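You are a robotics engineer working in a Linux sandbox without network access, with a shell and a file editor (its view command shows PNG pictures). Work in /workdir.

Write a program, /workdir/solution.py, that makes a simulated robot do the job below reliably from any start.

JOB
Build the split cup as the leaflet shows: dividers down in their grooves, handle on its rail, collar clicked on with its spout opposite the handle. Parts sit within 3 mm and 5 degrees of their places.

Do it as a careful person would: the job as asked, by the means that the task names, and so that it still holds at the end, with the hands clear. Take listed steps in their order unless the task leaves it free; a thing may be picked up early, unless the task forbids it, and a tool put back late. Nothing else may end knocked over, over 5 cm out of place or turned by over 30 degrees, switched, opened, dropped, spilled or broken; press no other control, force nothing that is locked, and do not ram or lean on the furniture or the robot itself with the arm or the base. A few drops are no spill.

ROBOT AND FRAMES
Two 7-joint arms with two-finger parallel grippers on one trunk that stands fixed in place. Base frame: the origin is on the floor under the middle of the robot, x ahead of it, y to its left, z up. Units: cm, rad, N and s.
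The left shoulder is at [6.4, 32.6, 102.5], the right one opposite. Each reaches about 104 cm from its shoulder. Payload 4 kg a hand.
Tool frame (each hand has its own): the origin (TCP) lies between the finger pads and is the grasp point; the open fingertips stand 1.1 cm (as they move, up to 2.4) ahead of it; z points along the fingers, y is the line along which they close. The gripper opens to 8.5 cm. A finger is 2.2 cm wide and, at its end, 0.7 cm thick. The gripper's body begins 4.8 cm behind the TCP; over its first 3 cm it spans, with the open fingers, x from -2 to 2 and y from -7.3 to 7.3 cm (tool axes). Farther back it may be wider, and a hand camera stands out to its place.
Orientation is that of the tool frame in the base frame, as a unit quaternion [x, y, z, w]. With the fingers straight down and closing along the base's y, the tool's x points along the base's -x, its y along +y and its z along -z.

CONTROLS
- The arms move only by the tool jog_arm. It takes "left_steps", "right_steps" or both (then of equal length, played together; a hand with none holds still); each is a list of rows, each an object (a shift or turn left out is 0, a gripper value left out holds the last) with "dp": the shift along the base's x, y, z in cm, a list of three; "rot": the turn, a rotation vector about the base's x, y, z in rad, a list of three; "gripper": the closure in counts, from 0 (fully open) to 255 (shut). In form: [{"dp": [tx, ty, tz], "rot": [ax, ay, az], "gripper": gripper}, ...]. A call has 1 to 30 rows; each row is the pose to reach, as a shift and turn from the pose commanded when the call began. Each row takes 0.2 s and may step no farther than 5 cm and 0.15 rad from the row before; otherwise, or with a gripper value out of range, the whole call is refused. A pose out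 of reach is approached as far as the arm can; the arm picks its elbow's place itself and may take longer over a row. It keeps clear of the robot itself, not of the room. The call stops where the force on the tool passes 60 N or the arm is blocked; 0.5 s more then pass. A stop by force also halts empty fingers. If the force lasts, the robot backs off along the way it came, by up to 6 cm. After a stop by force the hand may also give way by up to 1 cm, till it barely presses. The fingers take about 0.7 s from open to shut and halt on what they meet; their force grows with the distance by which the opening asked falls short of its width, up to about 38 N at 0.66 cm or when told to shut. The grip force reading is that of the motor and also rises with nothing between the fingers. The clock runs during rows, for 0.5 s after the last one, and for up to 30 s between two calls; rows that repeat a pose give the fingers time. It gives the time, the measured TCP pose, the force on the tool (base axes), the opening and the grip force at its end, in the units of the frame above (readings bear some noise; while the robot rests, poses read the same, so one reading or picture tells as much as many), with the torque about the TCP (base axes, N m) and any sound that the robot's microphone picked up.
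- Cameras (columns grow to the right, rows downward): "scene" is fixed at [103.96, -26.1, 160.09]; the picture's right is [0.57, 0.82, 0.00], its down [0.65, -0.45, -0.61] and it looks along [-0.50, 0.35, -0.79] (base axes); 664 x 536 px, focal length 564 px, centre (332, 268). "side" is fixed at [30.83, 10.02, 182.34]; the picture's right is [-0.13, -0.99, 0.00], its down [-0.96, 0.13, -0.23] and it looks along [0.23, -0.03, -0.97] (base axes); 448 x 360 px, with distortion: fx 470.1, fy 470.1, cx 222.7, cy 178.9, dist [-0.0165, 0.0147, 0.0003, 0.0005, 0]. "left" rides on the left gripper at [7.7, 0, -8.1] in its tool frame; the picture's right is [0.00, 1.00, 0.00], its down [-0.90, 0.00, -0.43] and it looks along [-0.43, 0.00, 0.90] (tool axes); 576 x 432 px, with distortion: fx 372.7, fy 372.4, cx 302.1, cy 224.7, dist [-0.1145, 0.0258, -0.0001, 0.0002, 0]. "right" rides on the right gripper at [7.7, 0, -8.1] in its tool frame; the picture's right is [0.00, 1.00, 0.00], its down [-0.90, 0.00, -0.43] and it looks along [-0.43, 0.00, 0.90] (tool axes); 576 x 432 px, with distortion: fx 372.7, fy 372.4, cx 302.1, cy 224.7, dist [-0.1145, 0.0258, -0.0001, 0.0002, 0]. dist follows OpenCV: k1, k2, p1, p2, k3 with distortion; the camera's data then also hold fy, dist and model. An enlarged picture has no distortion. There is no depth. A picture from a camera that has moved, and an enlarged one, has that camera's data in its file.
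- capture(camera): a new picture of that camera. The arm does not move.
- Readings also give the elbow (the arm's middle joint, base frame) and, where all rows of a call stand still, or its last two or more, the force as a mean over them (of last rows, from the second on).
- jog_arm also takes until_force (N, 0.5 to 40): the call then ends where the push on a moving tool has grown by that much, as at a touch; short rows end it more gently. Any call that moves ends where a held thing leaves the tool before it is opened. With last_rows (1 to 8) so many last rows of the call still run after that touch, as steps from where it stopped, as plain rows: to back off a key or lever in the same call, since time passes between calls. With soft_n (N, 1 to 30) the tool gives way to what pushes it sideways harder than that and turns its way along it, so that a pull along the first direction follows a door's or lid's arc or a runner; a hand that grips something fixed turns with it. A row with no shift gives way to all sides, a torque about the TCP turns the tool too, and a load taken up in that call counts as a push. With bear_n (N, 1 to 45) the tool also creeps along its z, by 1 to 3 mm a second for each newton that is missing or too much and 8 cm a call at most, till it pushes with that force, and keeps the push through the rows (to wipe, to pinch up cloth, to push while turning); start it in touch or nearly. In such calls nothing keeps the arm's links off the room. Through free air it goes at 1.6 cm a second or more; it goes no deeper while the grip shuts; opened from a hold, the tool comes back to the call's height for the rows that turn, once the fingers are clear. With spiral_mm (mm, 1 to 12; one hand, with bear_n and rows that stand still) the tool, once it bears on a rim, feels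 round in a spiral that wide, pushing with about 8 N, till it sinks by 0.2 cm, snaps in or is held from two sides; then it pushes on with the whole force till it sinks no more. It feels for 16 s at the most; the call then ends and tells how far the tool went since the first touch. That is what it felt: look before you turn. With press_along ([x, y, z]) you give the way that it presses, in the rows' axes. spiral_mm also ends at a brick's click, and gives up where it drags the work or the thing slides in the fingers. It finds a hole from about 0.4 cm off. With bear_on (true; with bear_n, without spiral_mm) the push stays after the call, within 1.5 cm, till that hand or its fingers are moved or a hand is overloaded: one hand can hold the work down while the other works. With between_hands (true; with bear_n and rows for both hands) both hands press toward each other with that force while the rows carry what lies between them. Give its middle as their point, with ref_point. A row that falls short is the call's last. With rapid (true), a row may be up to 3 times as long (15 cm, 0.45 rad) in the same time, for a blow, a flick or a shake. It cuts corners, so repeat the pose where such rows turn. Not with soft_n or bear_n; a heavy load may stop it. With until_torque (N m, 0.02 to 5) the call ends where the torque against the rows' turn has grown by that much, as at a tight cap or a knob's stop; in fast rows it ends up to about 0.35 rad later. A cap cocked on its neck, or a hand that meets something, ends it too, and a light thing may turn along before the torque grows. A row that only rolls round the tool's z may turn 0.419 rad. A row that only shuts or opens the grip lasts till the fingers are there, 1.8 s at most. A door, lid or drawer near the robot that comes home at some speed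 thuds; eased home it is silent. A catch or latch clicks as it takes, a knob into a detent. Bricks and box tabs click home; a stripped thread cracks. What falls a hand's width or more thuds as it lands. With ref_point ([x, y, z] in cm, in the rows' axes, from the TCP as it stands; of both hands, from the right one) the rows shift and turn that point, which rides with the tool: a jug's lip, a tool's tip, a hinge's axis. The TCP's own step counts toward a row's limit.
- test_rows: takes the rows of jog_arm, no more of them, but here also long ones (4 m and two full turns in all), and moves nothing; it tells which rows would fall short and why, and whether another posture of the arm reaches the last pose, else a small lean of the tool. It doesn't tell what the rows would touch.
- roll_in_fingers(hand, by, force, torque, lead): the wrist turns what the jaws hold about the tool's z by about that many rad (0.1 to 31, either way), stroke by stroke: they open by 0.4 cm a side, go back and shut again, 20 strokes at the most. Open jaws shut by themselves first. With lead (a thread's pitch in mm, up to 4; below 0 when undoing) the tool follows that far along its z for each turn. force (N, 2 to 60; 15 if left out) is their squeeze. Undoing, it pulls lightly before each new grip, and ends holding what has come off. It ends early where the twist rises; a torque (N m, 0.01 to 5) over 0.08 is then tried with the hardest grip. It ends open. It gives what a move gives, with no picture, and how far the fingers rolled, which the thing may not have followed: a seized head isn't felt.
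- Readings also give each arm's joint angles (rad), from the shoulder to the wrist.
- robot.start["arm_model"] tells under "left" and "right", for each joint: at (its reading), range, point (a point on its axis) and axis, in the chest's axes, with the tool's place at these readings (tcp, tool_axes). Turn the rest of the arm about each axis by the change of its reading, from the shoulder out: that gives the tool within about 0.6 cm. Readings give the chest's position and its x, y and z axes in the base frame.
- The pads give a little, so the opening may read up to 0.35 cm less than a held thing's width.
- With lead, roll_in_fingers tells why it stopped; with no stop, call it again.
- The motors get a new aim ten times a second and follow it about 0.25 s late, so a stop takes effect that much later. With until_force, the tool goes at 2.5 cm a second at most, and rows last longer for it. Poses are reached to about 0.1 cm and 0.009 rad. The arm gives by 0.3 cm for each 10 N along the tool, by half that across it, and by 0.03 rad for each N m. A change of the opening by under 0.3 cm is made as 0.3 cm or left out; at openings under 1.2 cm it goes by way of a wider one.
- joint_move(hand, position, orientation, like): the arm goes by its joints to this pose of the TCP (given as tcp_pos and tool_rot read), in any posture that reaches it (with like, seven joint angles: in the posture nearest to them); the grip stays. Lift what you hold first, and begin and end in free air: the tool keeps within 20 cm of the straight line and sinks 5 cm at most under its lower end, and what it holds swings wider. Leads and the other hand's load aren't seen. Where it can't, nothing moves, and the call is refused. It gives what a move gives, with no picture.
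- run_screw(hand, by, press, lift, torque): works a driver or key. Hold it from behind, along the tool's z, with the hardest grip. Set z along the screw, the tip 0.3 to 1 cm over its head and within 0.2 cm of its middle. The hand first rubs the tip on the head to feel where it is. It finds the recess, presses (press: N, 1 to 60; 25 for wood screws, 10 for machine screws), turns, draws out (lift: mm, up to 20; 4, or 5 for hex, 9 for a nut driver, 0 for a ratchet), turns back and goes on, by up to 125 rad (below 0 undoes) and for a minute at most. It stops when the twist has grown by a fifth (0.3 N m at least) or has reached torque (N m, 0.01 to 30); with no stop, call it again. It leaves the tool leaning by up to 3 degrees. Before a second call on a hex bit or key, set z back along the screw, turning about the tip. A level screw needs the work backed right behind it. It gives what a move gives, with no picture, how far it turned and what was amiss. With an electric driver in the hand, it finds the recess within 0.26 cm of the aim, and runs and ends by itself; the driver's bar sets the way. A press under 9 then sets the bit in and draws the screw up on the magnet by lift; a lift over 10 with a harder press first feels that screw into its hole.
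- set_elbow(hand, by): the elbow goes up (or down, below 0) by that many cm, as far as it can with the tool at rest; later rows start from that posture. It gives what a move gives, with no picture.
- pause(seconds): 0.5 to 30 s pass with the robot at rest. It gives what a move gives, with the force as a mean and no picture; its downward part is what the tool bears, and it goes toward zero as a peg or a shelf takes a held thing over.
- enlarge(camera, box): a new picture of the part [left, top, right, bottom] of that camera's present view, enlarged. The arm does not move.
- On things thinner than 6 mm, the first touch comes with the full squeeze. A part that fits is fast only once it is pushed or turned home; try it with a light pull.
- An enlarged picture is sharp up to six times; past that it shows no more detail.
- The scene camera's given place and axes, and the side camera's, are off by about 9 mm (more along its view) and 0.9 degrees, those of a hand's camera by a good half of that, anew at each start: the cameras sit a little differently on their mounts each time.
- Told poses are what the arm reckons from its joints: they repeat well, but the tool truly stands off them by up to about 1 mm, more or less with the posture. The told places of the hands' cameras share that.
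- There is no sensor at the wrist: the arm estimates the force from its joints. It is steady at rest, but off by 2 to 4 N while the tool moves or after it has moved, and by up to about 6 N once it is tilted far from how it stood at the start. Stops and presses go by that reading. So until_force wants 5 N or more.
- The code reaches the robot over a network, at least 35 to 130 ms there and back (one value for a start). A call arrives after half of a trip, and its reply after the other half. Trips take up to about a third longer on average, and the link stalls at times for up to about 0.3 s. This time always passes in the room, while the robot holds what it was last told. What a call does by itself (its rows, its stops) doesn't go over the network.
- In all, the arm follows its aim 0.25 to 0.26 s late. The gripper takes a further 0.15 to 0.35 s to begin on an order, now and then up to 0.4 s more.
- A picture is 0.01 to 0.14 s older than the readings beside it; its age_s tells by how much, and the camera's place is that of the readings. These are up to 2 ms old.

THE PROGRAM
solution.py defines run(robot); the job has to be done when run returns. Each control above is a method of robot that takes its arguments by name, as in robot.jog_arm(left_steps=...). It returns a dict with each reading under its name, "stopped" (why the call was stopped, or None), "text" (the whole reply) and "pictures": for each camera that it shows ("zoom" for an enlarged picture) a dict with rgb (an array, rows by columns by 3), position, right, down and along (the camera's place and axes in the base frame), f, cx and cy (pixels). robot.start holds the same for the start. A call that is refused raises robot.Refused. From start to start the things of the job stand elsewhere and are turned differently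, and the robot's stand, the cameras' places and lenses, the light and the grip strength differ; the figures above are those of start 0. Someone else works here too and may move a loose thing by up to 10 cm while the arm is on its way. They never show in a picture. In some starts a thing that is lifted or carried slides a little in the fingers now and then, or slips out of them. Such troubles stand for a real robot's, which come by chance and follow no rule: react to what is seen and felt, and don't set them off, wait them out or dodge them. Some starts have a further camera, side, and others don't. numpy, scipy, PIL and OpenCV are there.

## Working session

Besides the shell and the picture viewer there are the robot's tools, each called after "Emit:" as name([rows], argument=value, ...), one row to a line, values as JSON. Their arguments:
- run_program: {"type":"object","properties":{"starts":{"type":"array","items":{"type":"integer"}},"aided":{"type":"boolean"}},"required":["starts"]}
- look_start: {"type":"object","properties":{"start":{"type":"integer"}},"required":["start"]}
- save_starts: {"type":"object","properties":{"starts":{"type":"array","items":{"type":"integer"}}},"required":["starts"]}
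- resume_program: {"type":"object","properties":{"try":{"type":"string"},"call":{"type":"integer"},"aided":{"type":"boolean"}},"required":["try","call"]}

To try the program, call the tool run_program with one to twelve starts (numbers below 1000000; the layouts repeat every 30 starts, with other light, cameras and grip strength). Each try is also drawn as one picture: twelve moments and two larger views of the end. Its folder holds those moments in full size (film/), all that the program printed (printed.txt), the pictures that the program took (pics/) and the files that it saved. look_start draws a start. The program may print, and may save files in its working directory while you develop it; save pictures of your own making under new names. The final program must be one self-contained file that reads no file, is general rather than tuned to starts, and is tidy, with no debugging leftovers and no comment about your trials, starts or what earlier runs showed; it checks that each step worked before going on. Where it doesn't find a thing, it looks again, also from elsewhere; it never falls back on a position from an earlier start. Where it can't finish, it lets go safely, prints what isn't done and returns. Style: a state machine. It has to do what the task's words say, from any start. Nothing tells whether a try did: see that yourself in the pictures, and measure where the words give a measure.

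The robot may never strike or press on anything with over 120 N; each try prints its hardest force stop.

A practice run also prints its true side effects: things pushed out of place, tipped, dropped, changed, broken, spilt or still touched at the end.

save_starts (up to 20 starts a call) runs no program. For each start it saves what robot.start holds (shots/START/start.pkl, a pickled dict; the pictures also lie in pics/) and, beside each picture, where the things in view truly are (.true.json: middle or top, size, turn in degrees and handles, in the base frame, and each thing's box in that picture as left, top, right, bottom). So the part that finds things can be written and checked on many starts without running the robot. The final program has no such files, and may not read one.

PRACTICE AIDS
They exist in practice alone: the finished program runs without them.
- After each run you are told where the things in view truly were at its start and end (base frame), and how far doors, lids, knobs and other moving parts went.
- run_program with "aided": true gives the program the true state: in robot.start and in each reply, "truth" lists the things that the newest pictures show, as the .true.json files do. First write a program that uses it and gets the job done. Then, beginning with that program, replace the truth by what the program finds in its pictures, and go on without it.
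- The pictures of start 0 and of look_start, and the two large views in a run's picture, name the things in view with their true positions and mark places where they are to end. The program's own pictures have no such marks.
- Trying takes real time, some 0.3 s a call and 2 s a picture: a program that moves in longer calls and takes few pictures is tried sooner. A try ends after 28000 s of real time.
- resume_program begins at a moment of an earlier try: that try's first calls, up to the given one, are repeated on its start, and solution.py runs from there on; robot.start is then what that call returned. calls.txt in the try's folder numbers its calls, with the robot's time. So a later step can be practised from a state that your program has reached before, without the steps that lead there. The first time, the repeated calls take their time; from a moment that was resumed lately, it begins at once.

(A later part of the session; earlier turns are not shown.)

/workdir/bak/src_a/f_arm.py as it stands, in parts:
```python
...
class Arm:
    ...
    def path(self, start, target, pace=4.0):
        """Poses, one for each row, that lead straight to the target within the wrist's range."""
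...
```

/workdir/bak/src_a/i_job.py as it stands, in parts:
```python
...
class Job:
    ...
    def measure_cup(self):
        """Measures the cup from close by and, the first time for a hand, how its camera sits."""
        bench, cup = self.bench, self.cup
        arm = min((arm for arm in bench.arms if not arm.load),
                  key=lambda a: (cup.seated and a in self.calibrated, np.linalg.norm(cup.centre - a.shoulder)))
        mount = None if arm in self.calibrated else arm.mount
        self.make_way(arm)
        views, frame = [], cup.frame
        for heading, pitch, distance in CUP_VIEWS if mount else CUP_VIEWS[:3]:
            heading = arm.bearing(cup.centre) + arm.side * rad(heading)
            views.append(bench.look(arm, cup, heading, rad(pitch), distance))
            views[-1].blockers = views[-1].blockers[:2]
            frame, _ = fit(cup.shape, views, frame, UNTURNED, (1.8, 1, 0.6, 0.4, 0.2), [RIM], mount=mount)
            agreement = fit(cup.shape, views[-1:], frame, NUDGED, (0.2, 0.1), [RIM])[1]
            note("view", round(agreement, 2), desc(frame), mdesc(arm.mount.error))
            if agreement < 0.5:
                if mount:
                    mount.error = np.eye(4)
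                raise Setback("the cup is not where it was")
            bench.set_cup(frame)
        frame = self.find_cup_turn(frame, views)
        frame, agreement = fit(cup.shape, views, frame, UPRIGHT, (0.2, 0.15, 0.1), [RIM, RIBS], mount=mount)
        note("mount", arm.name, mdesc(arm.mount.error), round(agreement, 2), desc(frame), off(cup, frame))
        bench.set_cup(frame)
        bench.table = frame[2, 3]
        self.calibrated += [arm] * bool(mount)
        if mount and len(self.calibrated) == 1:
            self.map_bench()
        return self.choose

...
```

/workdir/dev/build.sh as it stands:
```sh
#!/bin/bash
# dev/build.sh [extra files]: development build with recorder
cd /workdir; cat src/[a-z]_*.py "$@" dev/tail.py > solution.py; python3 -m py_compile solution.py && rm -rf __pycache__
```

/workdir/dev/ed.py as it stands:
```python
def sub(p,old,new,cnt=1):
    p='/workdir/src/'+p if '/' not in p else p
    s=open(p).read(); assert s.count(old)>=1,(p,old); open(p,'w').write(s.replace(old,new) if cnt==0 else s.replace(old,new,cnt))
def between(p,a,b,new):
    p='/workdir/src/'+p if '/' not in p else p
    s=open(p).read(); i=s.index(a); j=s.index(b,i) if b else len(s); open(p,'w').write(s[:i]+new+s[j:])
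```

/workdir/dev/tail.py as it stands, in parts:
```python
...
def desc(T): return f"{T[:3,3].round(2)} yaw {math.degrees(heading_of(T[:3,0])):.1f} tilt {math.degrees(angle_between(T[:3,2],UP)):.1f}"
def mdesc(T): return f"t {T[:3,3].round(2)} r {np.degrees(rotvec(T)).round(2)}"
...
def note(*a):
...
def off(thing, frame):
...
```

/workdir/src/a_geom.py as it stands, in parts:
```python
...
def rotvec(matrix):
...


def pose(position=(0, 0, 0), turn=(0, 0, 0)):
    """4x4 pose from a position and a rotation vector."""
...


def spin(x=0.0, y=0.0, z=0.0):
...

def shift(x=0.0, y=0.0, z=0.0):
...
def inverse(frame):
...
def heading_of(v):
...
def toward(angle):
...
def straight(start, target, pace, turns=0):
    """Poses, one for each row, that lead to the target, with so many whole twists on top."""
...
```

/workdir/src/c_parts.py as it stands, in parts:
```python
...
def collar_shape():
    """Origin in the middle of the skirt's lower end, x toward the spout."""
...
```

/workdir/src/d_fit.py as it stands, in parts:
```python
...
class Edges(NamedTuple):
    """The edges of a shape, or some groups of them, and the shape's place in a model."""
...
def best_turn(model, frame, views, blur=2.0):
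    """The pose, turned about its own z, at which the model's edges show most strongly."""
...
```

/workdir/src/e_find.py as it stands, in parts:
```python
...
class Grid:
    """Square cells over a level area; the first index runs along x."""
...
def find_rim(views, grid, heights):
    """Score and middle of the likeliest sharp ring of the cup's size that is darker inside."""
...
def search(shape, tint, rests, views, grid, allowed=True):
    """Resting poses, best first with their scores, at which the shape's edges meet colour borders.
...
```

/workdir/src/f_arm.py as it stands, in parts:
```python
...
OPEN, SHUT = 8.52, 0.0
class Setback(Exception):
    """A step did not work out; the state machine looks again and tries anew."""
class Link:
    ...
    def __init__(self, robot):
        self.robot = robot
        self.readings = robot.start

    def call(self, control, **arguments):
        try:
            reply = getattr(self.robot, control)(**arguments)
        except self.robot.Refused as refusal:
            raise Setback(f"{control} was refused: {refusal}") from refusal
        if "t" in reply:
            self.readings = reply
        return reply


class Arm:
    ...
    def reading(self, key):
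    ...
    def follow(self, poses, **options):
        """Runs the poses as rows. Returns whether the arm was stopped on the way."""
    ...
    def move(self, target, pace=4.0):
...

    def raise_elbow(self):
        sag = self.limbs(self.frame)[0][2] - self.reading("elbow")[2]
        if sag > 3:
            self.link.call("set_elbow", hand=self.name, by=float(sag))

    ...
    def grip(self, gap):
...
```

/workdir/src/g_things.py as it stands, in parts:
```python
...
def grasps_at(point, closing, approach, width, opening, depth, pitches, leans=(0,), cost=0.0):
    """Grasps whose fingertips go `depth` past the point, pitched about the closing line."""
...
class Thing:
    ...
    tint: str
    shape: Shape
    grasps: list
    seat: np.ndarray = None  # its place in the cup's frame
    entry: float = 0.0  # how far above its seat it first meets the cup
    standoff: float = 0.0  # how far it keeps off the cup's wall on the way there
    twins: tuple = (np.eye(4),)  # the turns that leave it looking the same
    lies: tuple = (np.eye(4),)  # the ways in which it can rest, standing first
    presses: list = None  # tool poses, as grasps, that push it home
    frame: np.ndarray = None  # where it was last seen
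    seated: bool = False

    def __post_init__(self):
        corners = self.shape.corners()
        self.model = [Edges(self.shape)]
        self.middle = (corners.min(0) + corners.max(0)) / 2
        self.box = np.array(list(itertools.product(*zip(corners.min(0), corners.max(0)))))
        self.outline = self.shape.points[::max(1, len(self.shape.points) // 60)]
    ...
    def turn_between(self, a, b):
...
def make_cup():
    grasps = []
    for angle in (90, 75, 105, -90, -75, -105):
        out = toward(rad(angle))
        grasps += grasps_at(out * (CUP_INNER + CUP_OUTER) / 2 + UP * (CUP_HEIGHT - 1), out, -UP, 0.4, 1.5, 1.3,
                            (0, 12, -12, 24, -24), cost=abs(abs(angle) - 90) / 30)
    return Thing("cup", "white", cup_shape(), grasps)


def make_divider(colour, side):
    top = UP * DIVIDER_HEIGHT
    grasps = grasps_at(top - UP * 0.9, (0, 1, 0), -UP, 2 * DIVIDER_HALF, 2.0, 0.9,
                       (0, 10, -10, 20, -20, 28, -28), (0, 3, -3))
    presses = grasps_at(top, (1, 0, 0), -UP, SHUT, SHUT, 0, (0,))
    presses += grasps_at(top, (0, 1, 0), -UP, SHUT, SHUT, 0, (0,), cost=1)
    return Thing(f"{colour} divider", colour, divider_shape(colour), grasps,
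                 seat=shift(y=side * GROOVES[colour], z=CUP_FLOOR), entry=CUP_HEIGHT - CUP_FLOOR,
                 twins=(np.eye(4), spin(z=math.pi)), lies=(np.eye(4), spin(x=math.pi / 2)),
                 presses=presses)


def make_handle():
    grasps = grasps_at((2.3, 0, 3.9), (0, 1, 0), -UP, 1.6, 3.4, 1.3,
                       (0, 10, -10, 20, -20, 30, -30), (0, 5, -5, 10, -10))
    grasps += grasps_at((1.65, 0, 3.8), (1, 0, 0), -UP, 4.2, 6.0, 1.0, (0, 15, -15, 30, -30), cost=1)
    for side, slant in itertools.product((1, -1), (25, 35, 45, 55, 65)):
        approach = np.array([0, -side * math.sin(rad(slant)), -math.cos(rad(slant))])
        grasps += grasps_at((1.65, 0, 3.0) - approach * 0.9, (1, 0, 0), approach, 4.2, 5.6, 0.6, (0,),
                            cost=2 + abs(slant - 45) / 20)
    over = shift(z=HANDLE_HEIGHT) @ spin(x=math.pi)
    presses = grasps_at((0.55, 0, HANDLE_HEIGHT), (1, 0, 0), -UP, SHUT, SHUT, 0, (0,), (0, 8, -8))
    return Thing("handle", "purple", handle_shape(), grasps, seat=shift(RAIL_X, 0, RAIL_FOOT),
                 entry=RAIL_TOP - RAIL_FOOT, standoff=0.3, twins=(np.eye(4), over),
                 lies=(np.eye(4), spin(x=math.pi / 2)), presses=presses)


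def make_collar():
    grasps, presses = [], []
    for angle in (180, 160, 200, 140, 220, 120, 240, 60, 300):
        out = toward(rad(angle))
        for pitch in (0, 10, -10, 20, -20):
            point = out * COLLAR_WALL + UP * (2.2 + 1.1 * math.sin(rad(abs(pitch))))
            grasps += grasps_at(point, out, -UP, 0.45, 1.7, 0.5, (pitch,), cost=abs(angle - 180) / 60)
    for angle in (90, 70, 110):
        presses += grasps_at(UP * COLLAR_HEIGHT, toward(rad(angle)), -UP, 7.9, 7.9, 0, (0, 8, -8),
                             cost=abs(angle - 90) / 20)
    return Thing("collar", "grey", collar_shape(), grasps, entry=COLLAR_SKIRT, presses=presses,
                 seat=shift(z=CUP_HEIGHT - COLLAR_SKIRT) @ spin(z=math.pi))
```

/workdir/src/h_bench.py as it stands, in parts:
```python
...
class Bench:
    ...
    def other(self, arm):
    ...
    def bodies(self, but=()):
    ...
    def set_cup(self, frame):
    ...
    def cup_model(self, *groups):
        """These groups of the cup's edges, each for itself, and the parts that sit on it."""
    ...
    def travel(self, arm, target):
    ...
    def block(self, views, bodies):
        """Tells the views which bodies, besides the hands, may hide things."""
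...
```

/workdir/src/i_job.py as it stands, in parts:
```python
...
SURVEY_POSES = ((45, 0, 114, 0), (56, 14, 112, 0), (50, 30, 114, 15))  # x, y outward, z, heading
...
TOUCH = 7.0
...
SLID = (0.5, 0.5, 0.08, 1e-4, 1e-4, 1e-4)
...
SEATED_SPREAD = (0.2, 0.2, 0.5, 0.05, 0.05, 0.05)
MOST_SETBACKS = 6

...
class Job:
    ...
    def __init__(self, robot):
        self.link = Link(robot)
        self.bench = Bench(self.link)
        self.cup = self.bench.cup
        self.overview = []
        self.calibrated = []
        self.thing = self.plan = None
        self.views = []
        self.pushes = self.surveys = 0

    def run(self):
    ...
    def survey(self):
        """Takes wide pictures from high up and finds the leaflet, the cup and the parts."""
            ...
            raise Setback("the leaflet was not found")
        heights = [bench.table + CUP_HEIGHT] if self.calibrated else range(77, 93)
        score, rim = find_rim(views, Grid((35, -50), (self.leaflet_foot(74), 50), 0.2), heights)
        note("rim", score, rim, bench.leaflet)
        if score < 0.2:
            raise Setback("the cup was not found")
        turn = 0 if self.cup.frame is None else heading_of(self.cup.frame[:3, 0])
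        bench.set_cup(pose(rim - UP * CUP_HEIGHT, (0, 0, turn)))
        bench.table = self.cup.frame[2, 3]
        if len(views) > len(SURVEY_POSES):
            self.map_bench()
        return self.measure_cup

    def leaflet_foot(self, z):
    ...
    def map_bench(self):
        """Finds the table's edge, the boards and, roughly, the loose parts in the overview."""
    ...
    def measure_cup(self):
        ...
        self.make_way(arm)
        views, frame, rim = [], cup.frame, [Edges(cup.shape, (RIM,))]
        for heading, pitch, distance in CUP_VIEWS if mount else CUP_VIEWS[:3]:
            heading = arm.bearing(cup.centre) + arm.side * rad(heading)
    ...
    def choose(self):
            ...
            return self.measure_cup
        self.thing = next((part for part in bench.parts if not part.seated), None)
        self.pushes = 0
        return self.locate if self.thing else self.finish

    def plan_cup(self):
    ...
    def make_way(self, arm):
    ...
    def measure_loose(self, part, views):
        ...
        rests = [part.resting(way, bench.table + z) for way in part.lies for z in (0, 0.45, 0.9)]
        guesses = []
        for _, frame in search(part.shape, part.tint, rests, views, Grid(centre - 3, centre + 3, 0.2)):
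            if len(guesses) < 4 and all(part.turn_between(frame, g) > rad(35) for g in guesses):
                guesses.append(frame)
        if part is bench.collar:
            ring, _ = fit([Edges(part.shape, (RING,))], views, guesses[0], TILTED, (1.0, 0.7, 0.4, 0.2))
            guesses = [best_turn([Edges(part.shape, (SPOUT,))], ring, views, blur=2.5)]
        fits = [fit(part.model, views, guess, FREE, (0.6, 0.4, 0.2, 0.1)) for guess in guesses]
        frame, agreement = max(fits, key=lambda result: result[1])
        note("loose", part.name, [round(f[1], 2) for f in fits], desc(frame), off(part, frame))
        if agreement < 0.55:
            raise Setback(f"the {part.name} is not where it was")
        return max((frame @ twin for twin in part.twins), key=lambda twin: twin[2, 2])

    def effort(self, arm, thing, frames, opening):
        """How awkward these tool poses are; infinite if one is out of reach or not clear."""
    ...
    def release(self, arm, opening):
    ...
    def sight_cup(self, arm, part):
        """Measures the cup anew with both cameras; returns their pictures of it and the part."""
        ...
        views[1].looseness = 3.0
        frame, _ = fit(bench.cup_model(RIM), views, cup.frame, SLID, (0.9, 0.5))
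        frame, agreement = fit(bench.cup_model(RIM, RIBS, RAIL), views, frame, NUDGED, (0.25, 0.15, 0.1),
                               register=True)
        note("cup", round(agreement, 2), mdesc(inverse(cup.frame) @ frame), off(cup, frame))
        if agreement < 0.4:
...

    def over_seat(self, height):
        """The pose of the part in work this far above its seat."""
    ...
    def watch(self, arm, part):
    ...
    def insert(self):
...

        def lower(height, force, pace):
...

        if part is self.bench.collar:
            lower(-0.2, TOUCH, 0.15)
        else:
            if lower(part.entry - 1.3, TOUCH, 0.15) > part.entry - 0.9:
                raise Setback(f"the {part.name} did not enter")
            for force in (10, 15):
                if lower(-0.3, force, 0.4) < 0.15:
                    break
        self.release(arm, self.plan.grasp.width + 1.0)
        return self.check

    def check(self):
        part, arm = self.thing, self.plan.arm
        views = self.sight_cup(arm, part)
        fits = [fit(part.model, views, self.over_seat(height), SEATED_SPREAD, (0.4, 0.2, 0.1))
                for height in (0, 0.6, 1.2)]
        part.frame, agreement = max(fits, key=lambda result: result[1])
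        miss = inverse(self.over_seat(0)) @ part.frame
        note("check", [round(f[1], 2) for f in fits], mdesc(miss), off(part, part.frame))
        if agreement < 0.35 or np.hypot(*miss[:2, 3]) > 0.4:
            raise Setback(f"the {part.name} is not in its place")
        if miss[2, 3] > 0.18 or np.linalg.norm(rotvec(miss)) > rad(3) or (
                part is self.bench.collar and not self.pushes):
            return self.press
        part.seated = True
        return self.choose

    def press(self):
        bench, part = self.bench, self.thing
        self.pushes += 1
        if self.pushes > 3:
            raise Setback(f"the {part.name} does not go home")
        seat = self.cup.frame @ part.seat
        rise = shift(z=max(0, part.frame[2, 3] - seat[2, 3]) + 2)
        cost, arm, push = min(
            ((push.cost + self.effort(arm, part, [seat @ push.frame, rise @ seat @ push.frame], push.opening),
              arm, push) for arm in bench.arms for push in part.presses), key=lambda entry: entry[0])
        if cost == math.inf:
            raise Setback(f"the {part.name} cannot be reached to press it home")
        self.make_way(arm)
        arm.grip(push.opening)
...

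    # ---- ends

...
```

View /tmp/m.png

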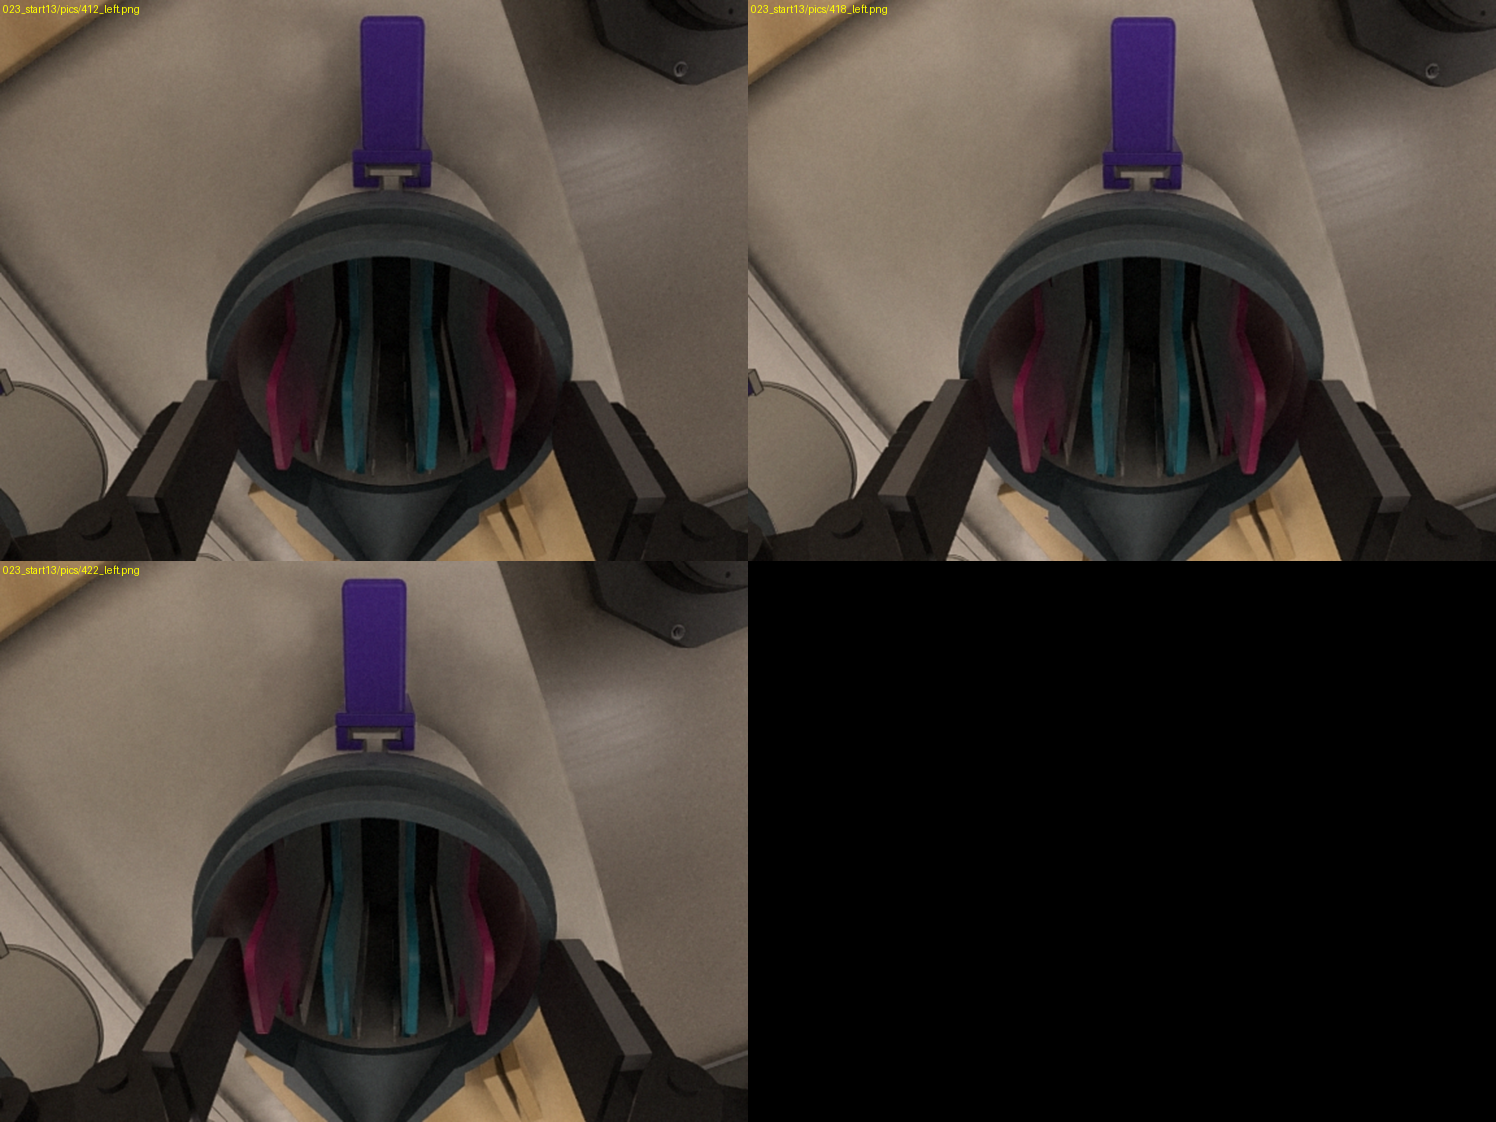

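```bash
cd /workdir && python3 - <<'E'
import sys; sys.path.insert(0,'dev')
from ed import *
f='f_arm.py'
sub(f,'''        self.readings = robot.start

''','''        self.readings = robot.start
        self.snapped = False

''')
sub(f,'''            self.readings = reply
''','''            self.readings = reply
        self.snapped |= any(line.startswith("heard") and ("snap" in line or "click" in line)
                            for line in reply["text"].splitlines())
''')
sub(f,'''    def raise_elbow(self):''','''    def press_down(self, depth, step=0.15):
        """Sinks step by step until something snaps, the fingers slip or the depth is reached."""
        self.link.snapped = False
        for _ in range(round(depth / step)):
            stopped = self.follow([shift(z=-step) @ self.aim], until_force=30)
            note("   press", self.frame[2, 3].round(2), self.gap, self.reading("wrist_force"))
            if stopped or self.link.snapped:
                return

    def raise_elbow(self):''')
f='g_things.py'
sub(f,'''    presses: list = None  # tool poses, as grasps, that push it home
''','')
between(f,"    presses = grasps_at(top, (1, 0, 0)","    return Thing(f","")
sub(f,''', lies=(np.eye(4), spin(x=math.pi / 2)),
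                 presses=presses)''',''', lies=(np.eye(4), spin(x=math.pi / 2)))''')
between(f,"    presses = grasps_at((0.55","    return Thing(\"handle","")
sub(f,", presses=presses)",")")
sub(f,"    grasps, presses = [], []\n","    grasps = []\n")
between(f,"    for angle in (90, 70, 110):",None,'''    return Thing("collar", "grey", collar_shape(), grasps, entry=COLLAR_SKIRT,
                 seat=shift(z=CUP_HEIGHT - COLLAR_SKIRT) @ spin(z=math.pi))


def collar_presses():
    """Poses of the open hand with a fingertip on each side of the collar's wall."""
    return [press for angle in (90, 70, 110) for press in grasps_at(
        UP * COLLAR_HEIGHT, toward(rad(angle)), -UP, 8.0, 8.0, 0, (0, 8, -8), cost=abs(angle - 90) / 20)]


''')
f='i_job.py'
sub(f,'''        heights = [bench.table + CUP_HEIGHT] if self.calibrated else range(77, 93)
        score, rim = find_rim(views, Grid((35, -50), (self.leaflet_foot(74), 50), 0.2), heights)
        note("rim", score, rim, bench.leaflet)
        if score < 0.2:
            raise Setback("the cup was not found")
        turn = 0 if self.cup.frame is None else heading_of(self.cup.frame[:3, 0])
        bench.set_cup(pose(rim - UP * CUP_HEIGHT, (0, 0, turn)))
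        bench.table = self.cup.frame[2, 3]
        if len(views) > len(SURVEY_POSES):
            self.map_bench()
        return self.measure_cup
''','''        bench.set_cup(self.find_cup(views))
        bench.table = self.cup.frame[2, 3]
        if len(views) > len(SURVEY_POSES):
            self.map_bench()
        return self.measure_cup

    def find_cup(self, views):
        """Roughly where the cup stands, told by its rim or by the collar that covers it."""
        bench, collar = self.bench, self.bench.collar
        if collar.seated:
            rest = shift(z=bench.table) @ collar.seat
            score, frame = search(collar.shape, collar.tint, [rest], views, bench.grid)[0]
            frame, found = frame @ inverse(collar.seat), score > 0.3
        else:
            heights = [bench.table + CUP_HEIGHT] if self.calibrated else range(77, 93)
            score, rim = find_rim(views, Grid((35, -50), (self.leaflet_foot(74), 50), 0.2), heights)
            turn = 0 if self.cup.frame is None else heading_of(self.cup.frame[:3, 0])
            frame, found = pose(rim - UP * CUP_HEIGHT, (0, 0, turn)), score > 0.2
        note("rim", score, desc(frame), off(self.cup, frame))
        if not found:
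            raise Setback("the cup was not found")
        return frame
''')
sub(f,'''        views, frame, rim = [], cup.frame, [Edges(cup.shape, (RIM,))]
''','''        views, frame = [], cup.frame
        rim = [Edges(bench.collar.shape, (RING,), bench.collar.seat) if bench.collar.seated
               else Edges(cup.shape, (RIM,))]
''')
sub(f,'''        self.thing = next((part for part in bench.parts if not part.seated), None)
        self.pushes = 0
        return self.locate if self.thing else self.finish
''','''        self.thing = next((part for part in bench.parts if not part.seated), bench.collar)
        if not self.thing.seated:
            return self.locate
        return self.finish if self.clicked else self.press
''')
sub(f,'''        self.pushes = self.surveys = 0
''','''        self.clicked = False
        self.surveys = 0
''')
between(f,"        guesses = []\n        for _, frame in search","        note(\"loose\"",'''        guesses = []
        for _, frame in search(part.shape, part.tint, rests, views, Grid(centre - 3, centre + 3, 0.2)):
            if len(guesses) < 10 and all(part.turn_between(frame, g) > rad(30) for g in guesses):
                guesses.append(frame)
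        if part is bench.collar:
            ring, _ = fit([Edges(part.shape, (RING,))], views, guesses[0], TILTED, (1.0, 0.7, 0.4, 0.2))
            guesses = [best_turn([Edges(part.shape, (SPOUT,))], ring, views, blur=2.5)]
        fits = []
        for guess in guesses:
            fits.append(fit(part.model, views, guess, FREE, (0.6, 0.4, 0.2, 0.1)))
            if fits[-1][1] > 0.8:
                break
        frame, agreement = max(fits, key=lambda result: result[1])
''')
sub(f,'''        frame, _ = fit(bench.cup_model(RIM), views, cup.frame, SLID, (0.9, 0.5))
        frame, agreement''','''        before, (frame, _) = cup.frame, fit(bench.cup_model(RIM), views, cup.frame, SLID, (0.9, 0.5))
        bench.set_cup(frame)
        bench.block(views, bench.bodies())
        frame, agreement''')
sub(f,"mdesc(inverse(cup.frame) @ frame), off(cup, frame))","mdesc(inverse(before) @ frame), off(cup, frame))")
between(f,"        if part is self.bench.collar:\n            lower(-0.2","    # ---- ends",'''        if part is self.bench.collar:
            if lower(-0.1, TOUCH, 0.15) > 0.6:
                raise Setback("the collar did not go over the rim")
            part.seated = True
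        else:
            if lower(part.entry - 1.3, TOUCH, 0.15) > part.entry - 0.9:
                raise Setback(f"the {part.name} did not enter")
            for force in (10, 15):
                if lower(-0.3, force, 0.4) < 0.15:
                    break
        self.release(arm, self.plan.grasp.width + 1.0)
        return self.check

    def check(self):
        """Makes sure that the part sits in its place; if not, it is taken again."""
        part = self.thing
        views = self.sight_cup(self.plan.arm, part)
        fits = [fit(part.model, views, self.over_seat(height), SEATED_SPREAD, (0.4, 0.2, 0.1))
                for height in (0, 0.6, 1.2)]
        part.frame, agreement = max(fits, key=lambda result: result[1])
        miss = inverse(self.over_seat(0)) @ part.frame
        note("check", [round(f[1], 2) for f in fits], mdesc(miss), off(part, part.frame))
        leeway = 0.4 if part is self.bench.collar and not self.clicked else 0.22
        part.seated = (agreement > 0.35 and np.hypot(*miss[:2, 3]) < 0.4 and miss[2, 3] < leeway
                       and np.linalg.norm(rotvec(miss)) < rad(4))
        if not part.seated:
            raise Setback(f"the {part.name} is not in its place")
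        return self.choose

    def press(self):
        """Presses the collar at both sides at once until it clicks."""
        bench, collar = self.bench, self.bench.collar
        seat, rise = self.cup.frame @ collar.seat, shift(z=2.5)
        cost, arm, target = min(
            ((press.cost + self.effort(arm, collar, [seat @ press.frame, rise @ seat @ press.frame], OPEN),
              arm, seat @ press.frame) for arm in bench.arms for press in collar_presses()),
            key=lambda entry: entry[0])
        if cost == math.inf:
            raise Setback("the collar cannot be reached to press it home")
        self.plan.arm = arm
        self.make_way(arm)
        arm.grip(8.0)
        bench.travel(arm, rise @ target)
        self.watch(bench.other(arm), collar)
        self.sight_cup(arm, collar)
        target = self.cup.frame @ collar.seat @ inverse(seat) @ target
        arm.move(shift(z=0.5) @ target)
        arm.press_down(2.4)
        self.clicked = self.link.snapped
        note("pressed", arm.name, self.clicked, mdesc(inverse(target) @ arm.frame), arm.reading("wrist_force"))
        arm.follow(straight(arm.aim, shift(z=1) @ target, 1.0))
        arm.move(rise @ target)
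        if not self.clicked:
            raise Setback("the collar did not click")
        return self.check

''')
sub(f,"MOST_SETBACKS = 6","MOST_SETBACKS = 5")
E
dev/build.sh; grep -n "def watch" -A8 src/i_job.py
```

```text
388:    def watch(self, arm, part):
389-        bench, cup = self.bench, self.cup
390-        entry = cup.frame @ shift(z=part.entry) @ part.seat
391-        points = apply(entry, part.outline[part.outline[:, 2] < 3])
392-        heading = min((heading_of(k * cup.frame[:3, 1]) for k in (1, -1)), key=abs)
393-        arm.grip(OPEN)
394-        bench.travel(arm, bench.viewpoint(arm, points, heading, rad(32), 27, but=(cup, *bench.parts)))
395-
396-    def insert(self):
```

Emit:
run_program(starts=[1,2,3,4,6,7,8,9,10,11,12,14], aided=true)

```text
start 1: the program ran to its end; ended at 498 s after 387 calls; force stops 0; side effects: sc narrow1 is still touched; picture: runs/024_start1/film.png
truly, at the start (base frame, cm): white split cup middle [62.2, 8.4, 80.2], turned 125.0 degrees; narrow pink divider middle [56.8, 37.5, 82.2], turned -87.0 degrees; wide teal divider middle [57.3, 25.9, 82.2], turned -87.0 degrees; wide teal divider middle [65.3, 37.9, 82.2], turned -87.0 degrees; narrow pink divider middle [65.8, 26.3, 82.2], turned -87.0 degrees; purple cup handle middle [67.8, -6.9, 79.4], turned -40.0 degrees; grey spout collar middle [63.2, -25.9, 78.2], turned 71.0 degrees; divider stand middle [61.0, 31.9, 77.6], turned -87.0 degrees; cup parts board middle [61.2, -17.3, 76.4], turned -89.0 degrees; split cup leaflet middle [82.5, 7.0, 89.5], turned -90.0 degrees
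truly, at the end (base frame, cm): white split cup middle [55.6, 1.5, 80.2], turned -114.0 degrees; narrow pink divider middle [58.1, 0.8, 81.7], turned 66.0 degrees; wide teal divider middle [56.7, 1.6, 81.7], turned 66.0 degrees; wide teal divider middle [55.0, 2.3, 81.7], turned -114.0 degrees; narrow pink divider middle [54.3, 34.2, 95.6], turned 60.0 degrees; purple cup handle middle [67.8, -6.9, 79.4], turned -40.0 degrees; grey spout collar middle [63.2, -25.9, 78.2], turned 71.0 degrees; divider stand middle [61.1, 31.9, 77.6], turned -87.0 degrees; split cup leaflet middle [82.5, 7.0, 89.5], turned -90.0 degrees; cup parts board middle [61.2, -17.3, 76.4], turned -89.0 degrees
setback in pick: the teal divider has slipped out of the fingers
setback in locate: the teal divider is not where it was
setback in check: the pink divider is not in its place
setback in align: the pink divider met something above its seat
setback in align: no clear way for the left arm to [58.  1. 99.]
not done: pink divider, pink divider, handle, collar
cpu 59

start 2: the program ran to its end; ended at 678 s after 472 calls; force stops 0; side effects: none; picture: runs/024_start2/film.png
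truly, at the start (base frame, cm): white split cup middle [71.4, 17.1, 80.2], turned -87.0 degrees; narrow pink divider middle [61.6, 47.2, 82.2], turned -87.0 degrees; wide teal divider middle [62.3, 35.6, 82.2], turned -87.0 degrees; wide teal divider middle [70.1, 47.7, 82.2], turned -87.0 degrees; narrow pink divider middle [70.8, 36.1, 82.2], turned -87.0 degrees; purple cup handle middle [58.2, 4.8, 79.4], turned -134.0 degrees; grey spout collar middle [69.5, -14.0, 78.2], turned -88.0 degrees; divider stand middle [65.9, 41.6, 77.6], turned -87.0 degrees
truly, at the end (base frame, cm): white split cup middle [62.0, 17.3, 80.2], turned -111.0 degrees; narrow pink divider middle [64.7, 16.9, 81.7], turned 69.0 degrees; wide teal divider middle [63.1, 17.5, 81.7], turned 69.0 degrees; wide teal divider middle [61.4, 18.3, 81.7], turned 69.0 degrees; narrow pink divider middle [59.9, 18.8, 81.7], turned -111.0 degrees; purple cup handle middle [59.8, 11.6, 79.9], turned -111.0 degrees; grey spout collar middle [62.6, 18.8, 84.6], turned -111.0 degrees; divider stand middle [65.9, 41.6, 77.6], turned -87.0 degrees
truly, parts that move: kitchen scale tare button slides from 0 (shut) to 2 (open) mm: -0 at the start, -0 to -0 on the way, -0 at the end
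setback in locate: the pink divider is not where it was
setback in locate: the pink divider is not where it was
setback in locate: the pink divider is not where it was
the split cup is built
cpu 64

start 3: the program ran to its end; ended at 581 s after 404 calls; force stops 0; side effects: sc collar is still touched; picture: runs/024_start3/film.png
truly, at the start (base frame, cm): white split cup middle [68.0, -4.8, 80.2], turned 143.0 degrees; narrow pink divider middle [61.2, 27.2, 82.2], turned -91.0 degrees; wide teal divider middle [61.0, 15.6, 82.2], turned -91.0 degrees; wide teal divider middle [69.7, 27.1, 82.2], turned -91.0 degrees; narrow pink divider middle [69.5, 15.5, 82.2], turned -91.0 degrees; purple cup handle middle [61.6, -19.1, 79.4], turned 23.0 degrees; grey spout collar middle [70.2, -37.2, 78.2], turned 134.0 degrees; divider stand middle [65.1, 21.3, 77.6], turned -91.0 degrees; cup parts board middle [66.1, -26.6, 76.4], turned -94.0 degrees
truly, at the end (base frame, cm): white split cup middle [61.4, -1.6, 80.2], turned -110.0 degrees; narrow pink divider middle [64.0, -1.9, 81.7], turned 70.0 degrees; wide teal divider middle [62.5, -1.4, 81.7], turned -110.0 degrees; wide teal divider middle [60.7, -0.8, 81.7], turned 70.0 degrees; narrow pink divider middle [59.2, -0.1, 81.7], turned -110.0 degrees; purple cup handle middle [59.3, -7.4, 79.9], turned -110.0 degrees; grey spout collar middle [54.7, -36.5, 99.1], turned 30.0 degrees; cup parts board middle [66.1, -26.6, 76.4], turned -94.0 degrees; split cup leaflet middle [87.5, -3.0, 89.5], turned -90.0 degrees; divider stand middle [65.1, 21.3, 77.6], turned -91.0 degrees; kitchen scale tare button middle [83.9, -60.5, 78.1], slid to -0.0 (shut 0.0, open 0.2); berry stir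 stick middle [102.3, -6.9, 83.1], turned -171.0 degrees; violet stir stick middle [103.3, 2.4, 83.1], turned 161.0 degrees; violet paint cup middle [102.6, 0.6, 80.6], turned -90.0 degrees
truly, parts that move: kitchen scale tare button slides from 0 (shut) to 2 (open) mm: -0 at the start, -0 to -0 on the way, -0 at the end
setback in align: the cup has been moved
setback in align: no clear way for the right arm to [60. -5. 92.]
setback in align: no clear way for the right arm to [60. -5. 92.]
setback in align: no clear way for the right arm to [60. -5. 92.]
setback in align: no clear way for the right arm to [60. -5. 92.]
not done: collar
cpu 86

start 4: the program ran to its end; ended at 613 s after 464 calls; force stops 0; side effects: none; picture: runs/024_start4/film.png
truly, at the start (base frame, cm): white split cup middle [64.5, 11.3, 80.2], turned -29.0 degrees; narrow pink divider middle [56.1, 39.6, 82.2], turned -86.0 degrees; wide teal divider middle [56.9, 28.0, 82.2], turned -86.0 degrees; wide teal divider middle [64.6, 40.2, 82.2], turned -86.0 degrees; narrow pink divider middle [65.4, 28.6, 82.2], turned -86.0 degrees; purple cup handle middle [60.0, -4.7, 79.4], turned 141.0 degrees; grey spout collar middle [64.0, -19.5, 78.2], turned 73.0 degrees; cup parts board middle [60.2, -10.2, 76.4], turned -89.0 degrees; divider stand middle [60.5, 34.1, 77.6], turned -86.0 degrees
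truly, at the end (base frame, cm): white split cup middle [56.0, 9.6, 80.2], turned -111.0 degrees; narrow pink divider middle [58.6, 9.1, 81.7], turned -111.0 degrees; wide teal divider middle [57.1, 9.7, 81.7], turned 69.0 degrees; wide teal divider middle [55.4, 10.3, 81.7], turned -111.0 degrees; narrow pink divider middle [53.8, 10.9, 81.7], turned -111.0 degrees; purple cup handle middle [53.8, 3.8, 79.9], turned -111.0 degrees; grey spout collar middle [56.6, 11.0, 84.7], turned -113.0 degrees; divider stand middle [60.6, 34.1, 77.6], turned -86.0 degrees
truly, parts that move: kitchen scale tare button slides from 0 (shut) to 2 (open) mm: -0 at the start, -0 to -0 on the way, -0 at the end
setback in press: the collar did not click
setback in measure_cup: the left camera has no view of [56.  9. 82.]
setback in measure_cup: the left camera has no view of [56.  9. 82.]
setback in measure_cup: the left camera has no view of [56.  9. 82.]
setback in measure_cup: the left camera has no view of [56.  9. 82.]
not done: 
cpu 46

start 6: the program ran to its end; ended at 735 s after 528 calls; force stops 1, the hardest at 60 N; side effects: none; picture: runs/024_start6/film.png
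truly, at the start (base frame, cm): white split cup middle [64.5, 13.9, 80.2], turned -92.0 degrees; narrow pink divider middle [58.2, 40.3, 82.2], turned -90.0 degrees; wide teal divider middle [58.2, 28.7, 82.2], turned -90.0 degrees; wide teal divider middle [66.7, 40.3, 82.2], turned -90.0 degrees; narrow pink divider middle [66.7, 28.7, 82.2], turned -90.0 degrees; purple cup handle middle [60.1, 0.1, 79.4], turned -13.0 degrees; grey spout collar middle [63.5, -12.7, 78.2], turned 3.0 degrees; divider stand middle [62.2, 34.5, 77.6], turned -90.0 degrees; spinner switch middle [75.8, -66.0, 78.4], turned to -12.0 degrees (shut -12.0, open 12.0); kitchen scale tare button middle [78.9, -45.5, 78.1], slid to -0.0 (shut 0.0, open 0.2)
truly, at the end (base frame, cm): white split cup middle [57.2, 13.3, 80.2], turned -115.0 degrees; narrow pink divider middle [59.8, 12.7, 81.7], turned 65.0 degrees; wide teal divider middle [58.3, 13.4, 81.7], turned 65.0 degrees; wide teal divider middle [56.6, 14.2, 81.7], turned 65.0 degrees; narrow pink divider middle [55.1, 14.9, 81.7], turned 65.0 degrees; purple cup handle middle [54.6, 7.7, 79.9], turned -115.0 degrees; grey spout collar middle [57.8, 14.7, 84.6], turned -114.0 degrees; divider stand middle [62.2, 34.5, 77.6], turned -90.0 degrees
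truly, parts that move: spinner switch turns from -12 (shut) to 12 (open) degrees: -12 at the start, -12 to -12 on the way, -12 at the end; kitchen scale tare button slides from 0 (shut) to 2 (open) mm: -0 at the start, -0 to -0 on the way, -0 at the end
setback in pick: the cup has been moved
setback in locate: no clear way for the right arm to [ 36. -46. 108.]
setback in align: the collar has slipped out of the fingers
setback in finish: the left arm did not get to [ 36.  46. 108.]
setback in measure_cup: the left camera has no view of [57. 13. 82.]
not done: 
cpu 70

start 7: the program ran to its end; ended at 551 s after 393 calls; force stops 0; side effects: none; picture: runs/024_start7/film.png
truly, at the start (base frame, cm): white split cup middle [67.2, 0.0, 80.2], turned 21.0 degrees; narrow pink divider middle [61.4, 27.0, 82.2], turned -86.0 degrees; wide teal divider middle [62.2, 15.4, 82.2], turned -86.0 degrees; wide teal divider middle [69.9, 27.6, 82.2], turned -86.0 degrees; narrow pink divider middle [70.7, 16.0, 82.2], turned -86.0 degrees; purple cup handle middle [72.6, -30.8, 79.4], turned 93.0 degrees; grey spout collar middle [64.1, -30.2, 78.2], turned -85.0 degrees; cup parts board middle [67.0, -21.2, 76.4], turned -91.0 degrees
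truly, at the end (base frame, cm): white split cup middle [61.1, -1.7, 80.2], turned -113.0 degrees; narrow pink divider middle [63.7, -2.1, 81.7], turned 67.0 degrees; wide teal divider middle [62.1, -1.6, 81.7], turned -113.0 degrees; wide teal divider middle [60.4, -0.8, 81.7], turned 67.0 degrees; narrow pink divider middle [58.8, -0.2, 81.7], turned -113.0 degrees; purple cup handle middle [58.7, -7.4, 79.9], turned -113.0 degrees; grey spout collar middle [61.7, -0.3, 84.6], turned -112.0 degrees
truly, parts that move: kitchen scale tare button slides from 0 (shut) to 2 (open) mm: -0 at the start, -0 to -0 on the way, -0 at the end; spinner switch turns from -12 (shut) to 12 (open) degrees: -12 at the start, -12 to -12 on the way, -12 at the end
setback in align: the pink divider has slipped out of the fingers
the split cup is built
cpu 48

start 8: the program ran to its end; ended at 634 s after 471 calls; force stops 1, the hardest at 91 N; side effects: none; picture: runs/024_start8/film.png
truly, at the start (base frame, cm): white split cup middle [68.2, 10.7, 80.2], turned 1.0 degrees; narrow pink divider middle [61.8, 37.5, 82.2], turned -92.0 degrees; wide teal divider middle [61.4, 25.9, 82.2], turned -92.0 degrees; wide teal divider middle [70.2, 37.3, 82.2], turned -92.0 degrees; narrow pink divider middle [69.9, 25.7, 82.2], turned -92.0 degrees; purple cup handle middle [65.9, -5.1, 79.4], turned 86.0 degrees; grey spout collar middle [67.1, -26.6, 78.2], turned -149.0 degrees; divider stand middle [65.6, 31.6, 77.6], turned -92.0 degrees
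truly, at the end (base frame, cm): white split cup middle [62.1, 8.1, 80.2], turned -115.0 degrees; narrow pink divider middle [64.6, 7.6, 81.7], turned 65.0 degrees; wide teal divider middle [63.1, 8.3, 81.7], turned 65.0 degrees; wide teal divider middle [61.5, 9.1, 81.7], turned 65.0 degrees; narrow pink divider middle [60.0, 9.8, 81.7], turned -115.0 degrees; purple cup handle middle [59.5, 2.5, 79.9], turned -115.0 degrees; grey spout collar middle [62.7, 9.5, 84.6], turned -113.0 degrees
truly, parts that move: kitchen scale tare button slides from 0 (shut) to 2 (open) mm: -0 at the start, -0 to -0 on the way, -0 at the end
setback in pick: the cup has been moved
setback in finish: the left arm did not get to [ 36.  46. 108.]
setback in measure_cup: the left camera has no view of [62.  7. 82.]
setback in measure_cup: the left camera has no view of [62.  7. 82.]
setback in measure_cup: the left camera has no view of [62.  7. 82.]
not done: 
cpu 49

start 9: the program ran to its end; ended at 477 s after 342 calls; force stops 0; side effects: none; picture: runs/024_start9/film.png
truly, at the start (base frame, cm): white split cup middle [63.0, -3.9, 80.2], turned -92.0 degrees; narrow pink divider middle [57.3, 23.3, 82.2], turned -92.0 degrees; wide teal divider middle [56.8, 11.7, 82.2], turned -92.0 degrees; wide teal divider middle [65.8, 22.9, 82.2], turned -92.0 degrees; narrow pink divider middle [65.3, 11.3, 82.2], turned -92.0 degrees; purple cup handle middle [56.1, -17.4, 79.4], turned -166.0 degrees; grey spout collar middle [60.2, -33.4, 78.2], turned 82.0 degrees; cup parts board middle [61.4, -25.3, 76.4], turned -89.0 degrees; divider stand middle [61.0, 17.3, 77.6], turned -92.0 degrees
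truly, at the end (base frame, cm): white split cup middle [57.3, -3.9, 80.2], turned -111.0 degrees; narrow pink divider middle [59.8, -4.3, 81.7], turned 69.0 degrees; wide teal divider middle [58.3, -3.7, 81.7], turned -111.0 degrees; wide teal divider middle [56.6, -3.1, 81.7], turned -111.0 degrees; narrow pink divider middle [55.0, -2.5, 81.7], turned 69.0 degrees; purple cup handle middle [55.0, -9.6, 79.9], turned -111.0 degrees; grey spout collar middle [57.8, -2.4, 84.6], turned -111.0 degrees
truly, parts that move: kitchen scale tare button slides from 0 (shut) to 2 (open) mm: -0 at the start, -0 to -0 on the way, -0 at the end
the split cup is built
cpu 40

start 10: the program ran to its end; ended at 211 s after 179 calls; force stops 0; side effects: none; picture: runs/024_start10/film.png
truly, at the start (base frame, cm): white split cup middle [60.5, -5.6, 80.2], turned 180.0 degrees; narrow pink divider middle [52.2, 25.0, 82.2], turned -91.0 degrees; wide teal divider middle [52.0, 13.4, 82.2], turned -91.0 degrees; wide teal divider middle [60.7, 24.8, 82.2], turned -91.0 degrees; narrow pink divider middle [60.5, 13.2, 82.2], turned -91.0 degrees; purple cup handle middle [48.0, -26.2, 79.4], turned -114.0 degrees; grey spout collar middle [60.8, -38.3, 78.1], turned -173.0 degrees; cup parts board middle [56.4, -25.5, 76.4], turned -93.0 degrees; divider stand middle [56.1, 19.1, 77.6], turned -91.0 degrees; split cup leaflet middle [77.5, -3.0, 89.5], turned -90.0 degrees
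truly, at the end (base frame, cm): white split cup middle [50.9, -3.5, 80.2], turned -116.0 degrees; narrow pink divider middle [52.2, 25.0, 82.2], turned -91.0 degrees; wide teal divider middle [52.0, 13.4, 82.2], turned -91.0 degrees; wide teal divider middle [60.7, 24.8, 82.2], turned -91.0 degrees; narrow pink divider middle [60.5, 13.2, 82.2], turned -91.0 degrees; purple cup handle middle [48.0, -26.2, 79.4], turned -114.0 degrees; grey spout collar middle [60.8, -38.3, 78.1], turned -173.0 degrees; divider stand middle [56.1, 19.1, 77.6], turned -91.0 degrees; cup parts board middle [56.4, -25.5, 76.4], turned -93.0 degrees; split cup leaflet middle [77.5, -3.0, 89.5], turned -90.0 degrees
setback in measure_cup: the cup is not where it was
setback in measure_cup: the cup is not where it was
setback in measure_cup: the cup is not where it was
setback in measure_cup: the cup is not where it was
setback in measure_cup: the cup is not where it was
not done: teal divider, teal divider, pink divider, pink divider, handle, collar
cpu 21

start 11: the program ran to its end; ended at 590 s after 456 calls; force stops 0; side effects: none; picture: runs/024_start11/film.png
truly, at the start (base frame, cm): white split cup middle [66.0, 9.1, 80.2], turned 59.0 degrees; narrow pink divider middle [60.9, 39.5, 82.2], turned -88.0 degrees; wide teal divider middle [61.2, 27.9, 82.2], turned -88.0 degrees; wide teal divider middle [69.4, 39.7, 82.2], turned -88.0 degrees; narrow pink divider middle [69.7, 28.1, 82.2], turned -88.0 degrees; purple cup handle middle [62.4, -7.6, 79.4], turned -15.0 degrees; grey spout collar middle [67.8, -23.4, 78.2], turned -32.0 degrees; cup parts board middle [67.2, -15.5, 76.4], turned -90.0 degrees; divider stand middle [65.0, 33.8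, 77.6], turned -88.0 degrees
truly, at the end (base frame, cm): white split cup middle [60.4, 5.8, 80.2], turned -108.0 degrees; narrow pink divider middle [63.0, 5.5, 81.7], turned 72.0 degrees; wide teal divider middle [61.4, 6.0, 81.7], turned 72.0 degrees; wide teal divider middle [59.7, 6.7, 81.7], turned -108.0 degrees; narrow pink divider middle [58.1, 7.2, 81.7], turned -108.0 degrees; purple cup handle middle [58.5, 0.0, 79.9], turned -108.0 degrees; grey spout collar middle [60.9, 7.3, 84.7], turned -111.0 degrees; divider stand middle [65.0, 33.8, 77.6], turned -88.0 degrees
truly, parts that move: kitchen scale tare button slides from 0 (shut) to 2 (open) mm: -0 at the start, -0 to -0 on the way, -0 at the end
setback in press: the collar did not click
setback in measure_cup: the left camera has no view of [60.  5. 82.]
setback in measure_cup: the left camera has no view of [60.  5. 82.]
setback in measure_cup: the left camera has no view of [60.  5. 82.]
setback in measure_cup: the left camera has no view of [60.  5. 82.]
not done: 
cpu 45

start 12: the program ran to its end; ended at 448 s after 342 calls; force stops 0; side effects: sc narrow1 is still touched; picture: runs/024_start12/film.png
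truly, at the start (base frame, cm): white split cup middle [68.8, -1.3, 80.2], turned 142.0 degrees; narrow pink divider middle [61.6, 29.7, 82.2], turned -85.0 degrees; wide teal divider middle [62.5, 18.1, 82.2], turned -85.0 degrees; wide teal divider middle [70.1, 30.4, 82.2], turned -85.0 degrees; narrow pink divider middle [71.0, 18.8, 82.2], turned -85.0 degrees; purple cup handle middle [69.9, -43.1, 77.0], turned 8.0 degrees; grey spout collar middle [69.9, -28.8, 78.2], turned 177.0 degrees; cup parts board middle [66.7, -25.2, 76.4], turned -91.0 degrees
truly, at the end (base frame, cm): white split cup middle [60.9, -0.5, 80.2], turned -111.0 degrees; narrow pink divider middle [63.5, -0.8, 81.7], turned -111.0 degrees; wide teal divider middle [62.0, -0.3, 81.7], turned -111.0 degrees; wide teal divider middle [60.2, 0.4, 81.7], turned -111.0 degrees; narrow pink divider middle [59.7, 35.4, 96.4], turned -120.0 degrees; purple cup handle middle [69.9, -43.1, 77.0], turned 8.0 degrees; grey spout collar middle [69.9, -28.8, 78.2], turned 177.0 degrees; divider stand middle [66.0, 24.2, 77.6], turned -85.0 degrees; split cup leaflet middle [87.5, -3.0, 89.5], turned -90.0 degrees; cup parts board middle [66.7, -25.2, 76.4], turned -91.0 degrees; small riser cup middle [92.0, 50.0, 78.8], turned -90.0 degrees
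setback in pick: the cup has been moved
setback in check: the pink divider is not in its place
setback in align: the pink divider met something above its seat
setback in align: no clear way for the left arm to [64. -0. 99.]
setback in align: no clear way for the left arm to [64. -0. 99.]
not done: pink divider, pink divider, handle, collar
cpu 53

start 14: the program ran to its end; ended at 498 s after 354 calls; force stops 0; side effects: none; picture: runs/024_start14/film.png
truly, at the start (base frame, cm): white split cup middle [59.3, 9.0, 80.2], turned -62.0 degrees; narrow pink divider middle [52.2, 38.8, 82.2], turned -89.0 degrees; wide teal divider middle [52.5, 27.2, 82.2], turned -89.0 degrees; wide teal divider middle [60.7, 39.0, 82.2], turned -89.0 degrees; narrow pink divider middle [61.0, 27.4, 82.2], turned -89.0 degrees; purple cup handle middle [60.4, -13.6, 79.4], turned 140.0 degrees; grey spout collar middle [50.8, -25.7, 77.9], turned 88.0 degrees; cup parts board middle [55.8, -13.0, 76.4], turned -90.0 degrees; divider stand middle [56.4, 33.1, 77.6], turned -89.0 degrees; split cup leaflet middle [77.5, 7.0, 89.5], turned -90.0 degrees
truly, at the end (base frame, cm): white split cup middle [51.5, 5.4, 80.2], turned -114.0 degrees; narrow pink divider middle [54.1, 4.8, 81.7], turned 66.0 degrees; wide teal divider middle [52.6, 5.5, 81.7], turned 66.0 degrees; wide teal divider middle [50.9, 6.2, 81.7], turned 66.0 degrees; narrow pink divider middle [49.4, 6.9, 81.7], turned -114.0 degrees; purple cup handle middle [49.0, -0.3, 79.9], turned -114.0 degrees; grey spout collar middle [52.1, 6.8, 84.6], turned -114.0 degrees; divider stand middle [56.3, 33.1, 77.6], turned -89.0 degrees
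truly, parts that move: kitchen scale tare button slides from 0 (shut) to 2 (open) mm: -0 at the start, -0 to -0 on the way, -0 at the end
the split cup is built
cpu 40
```

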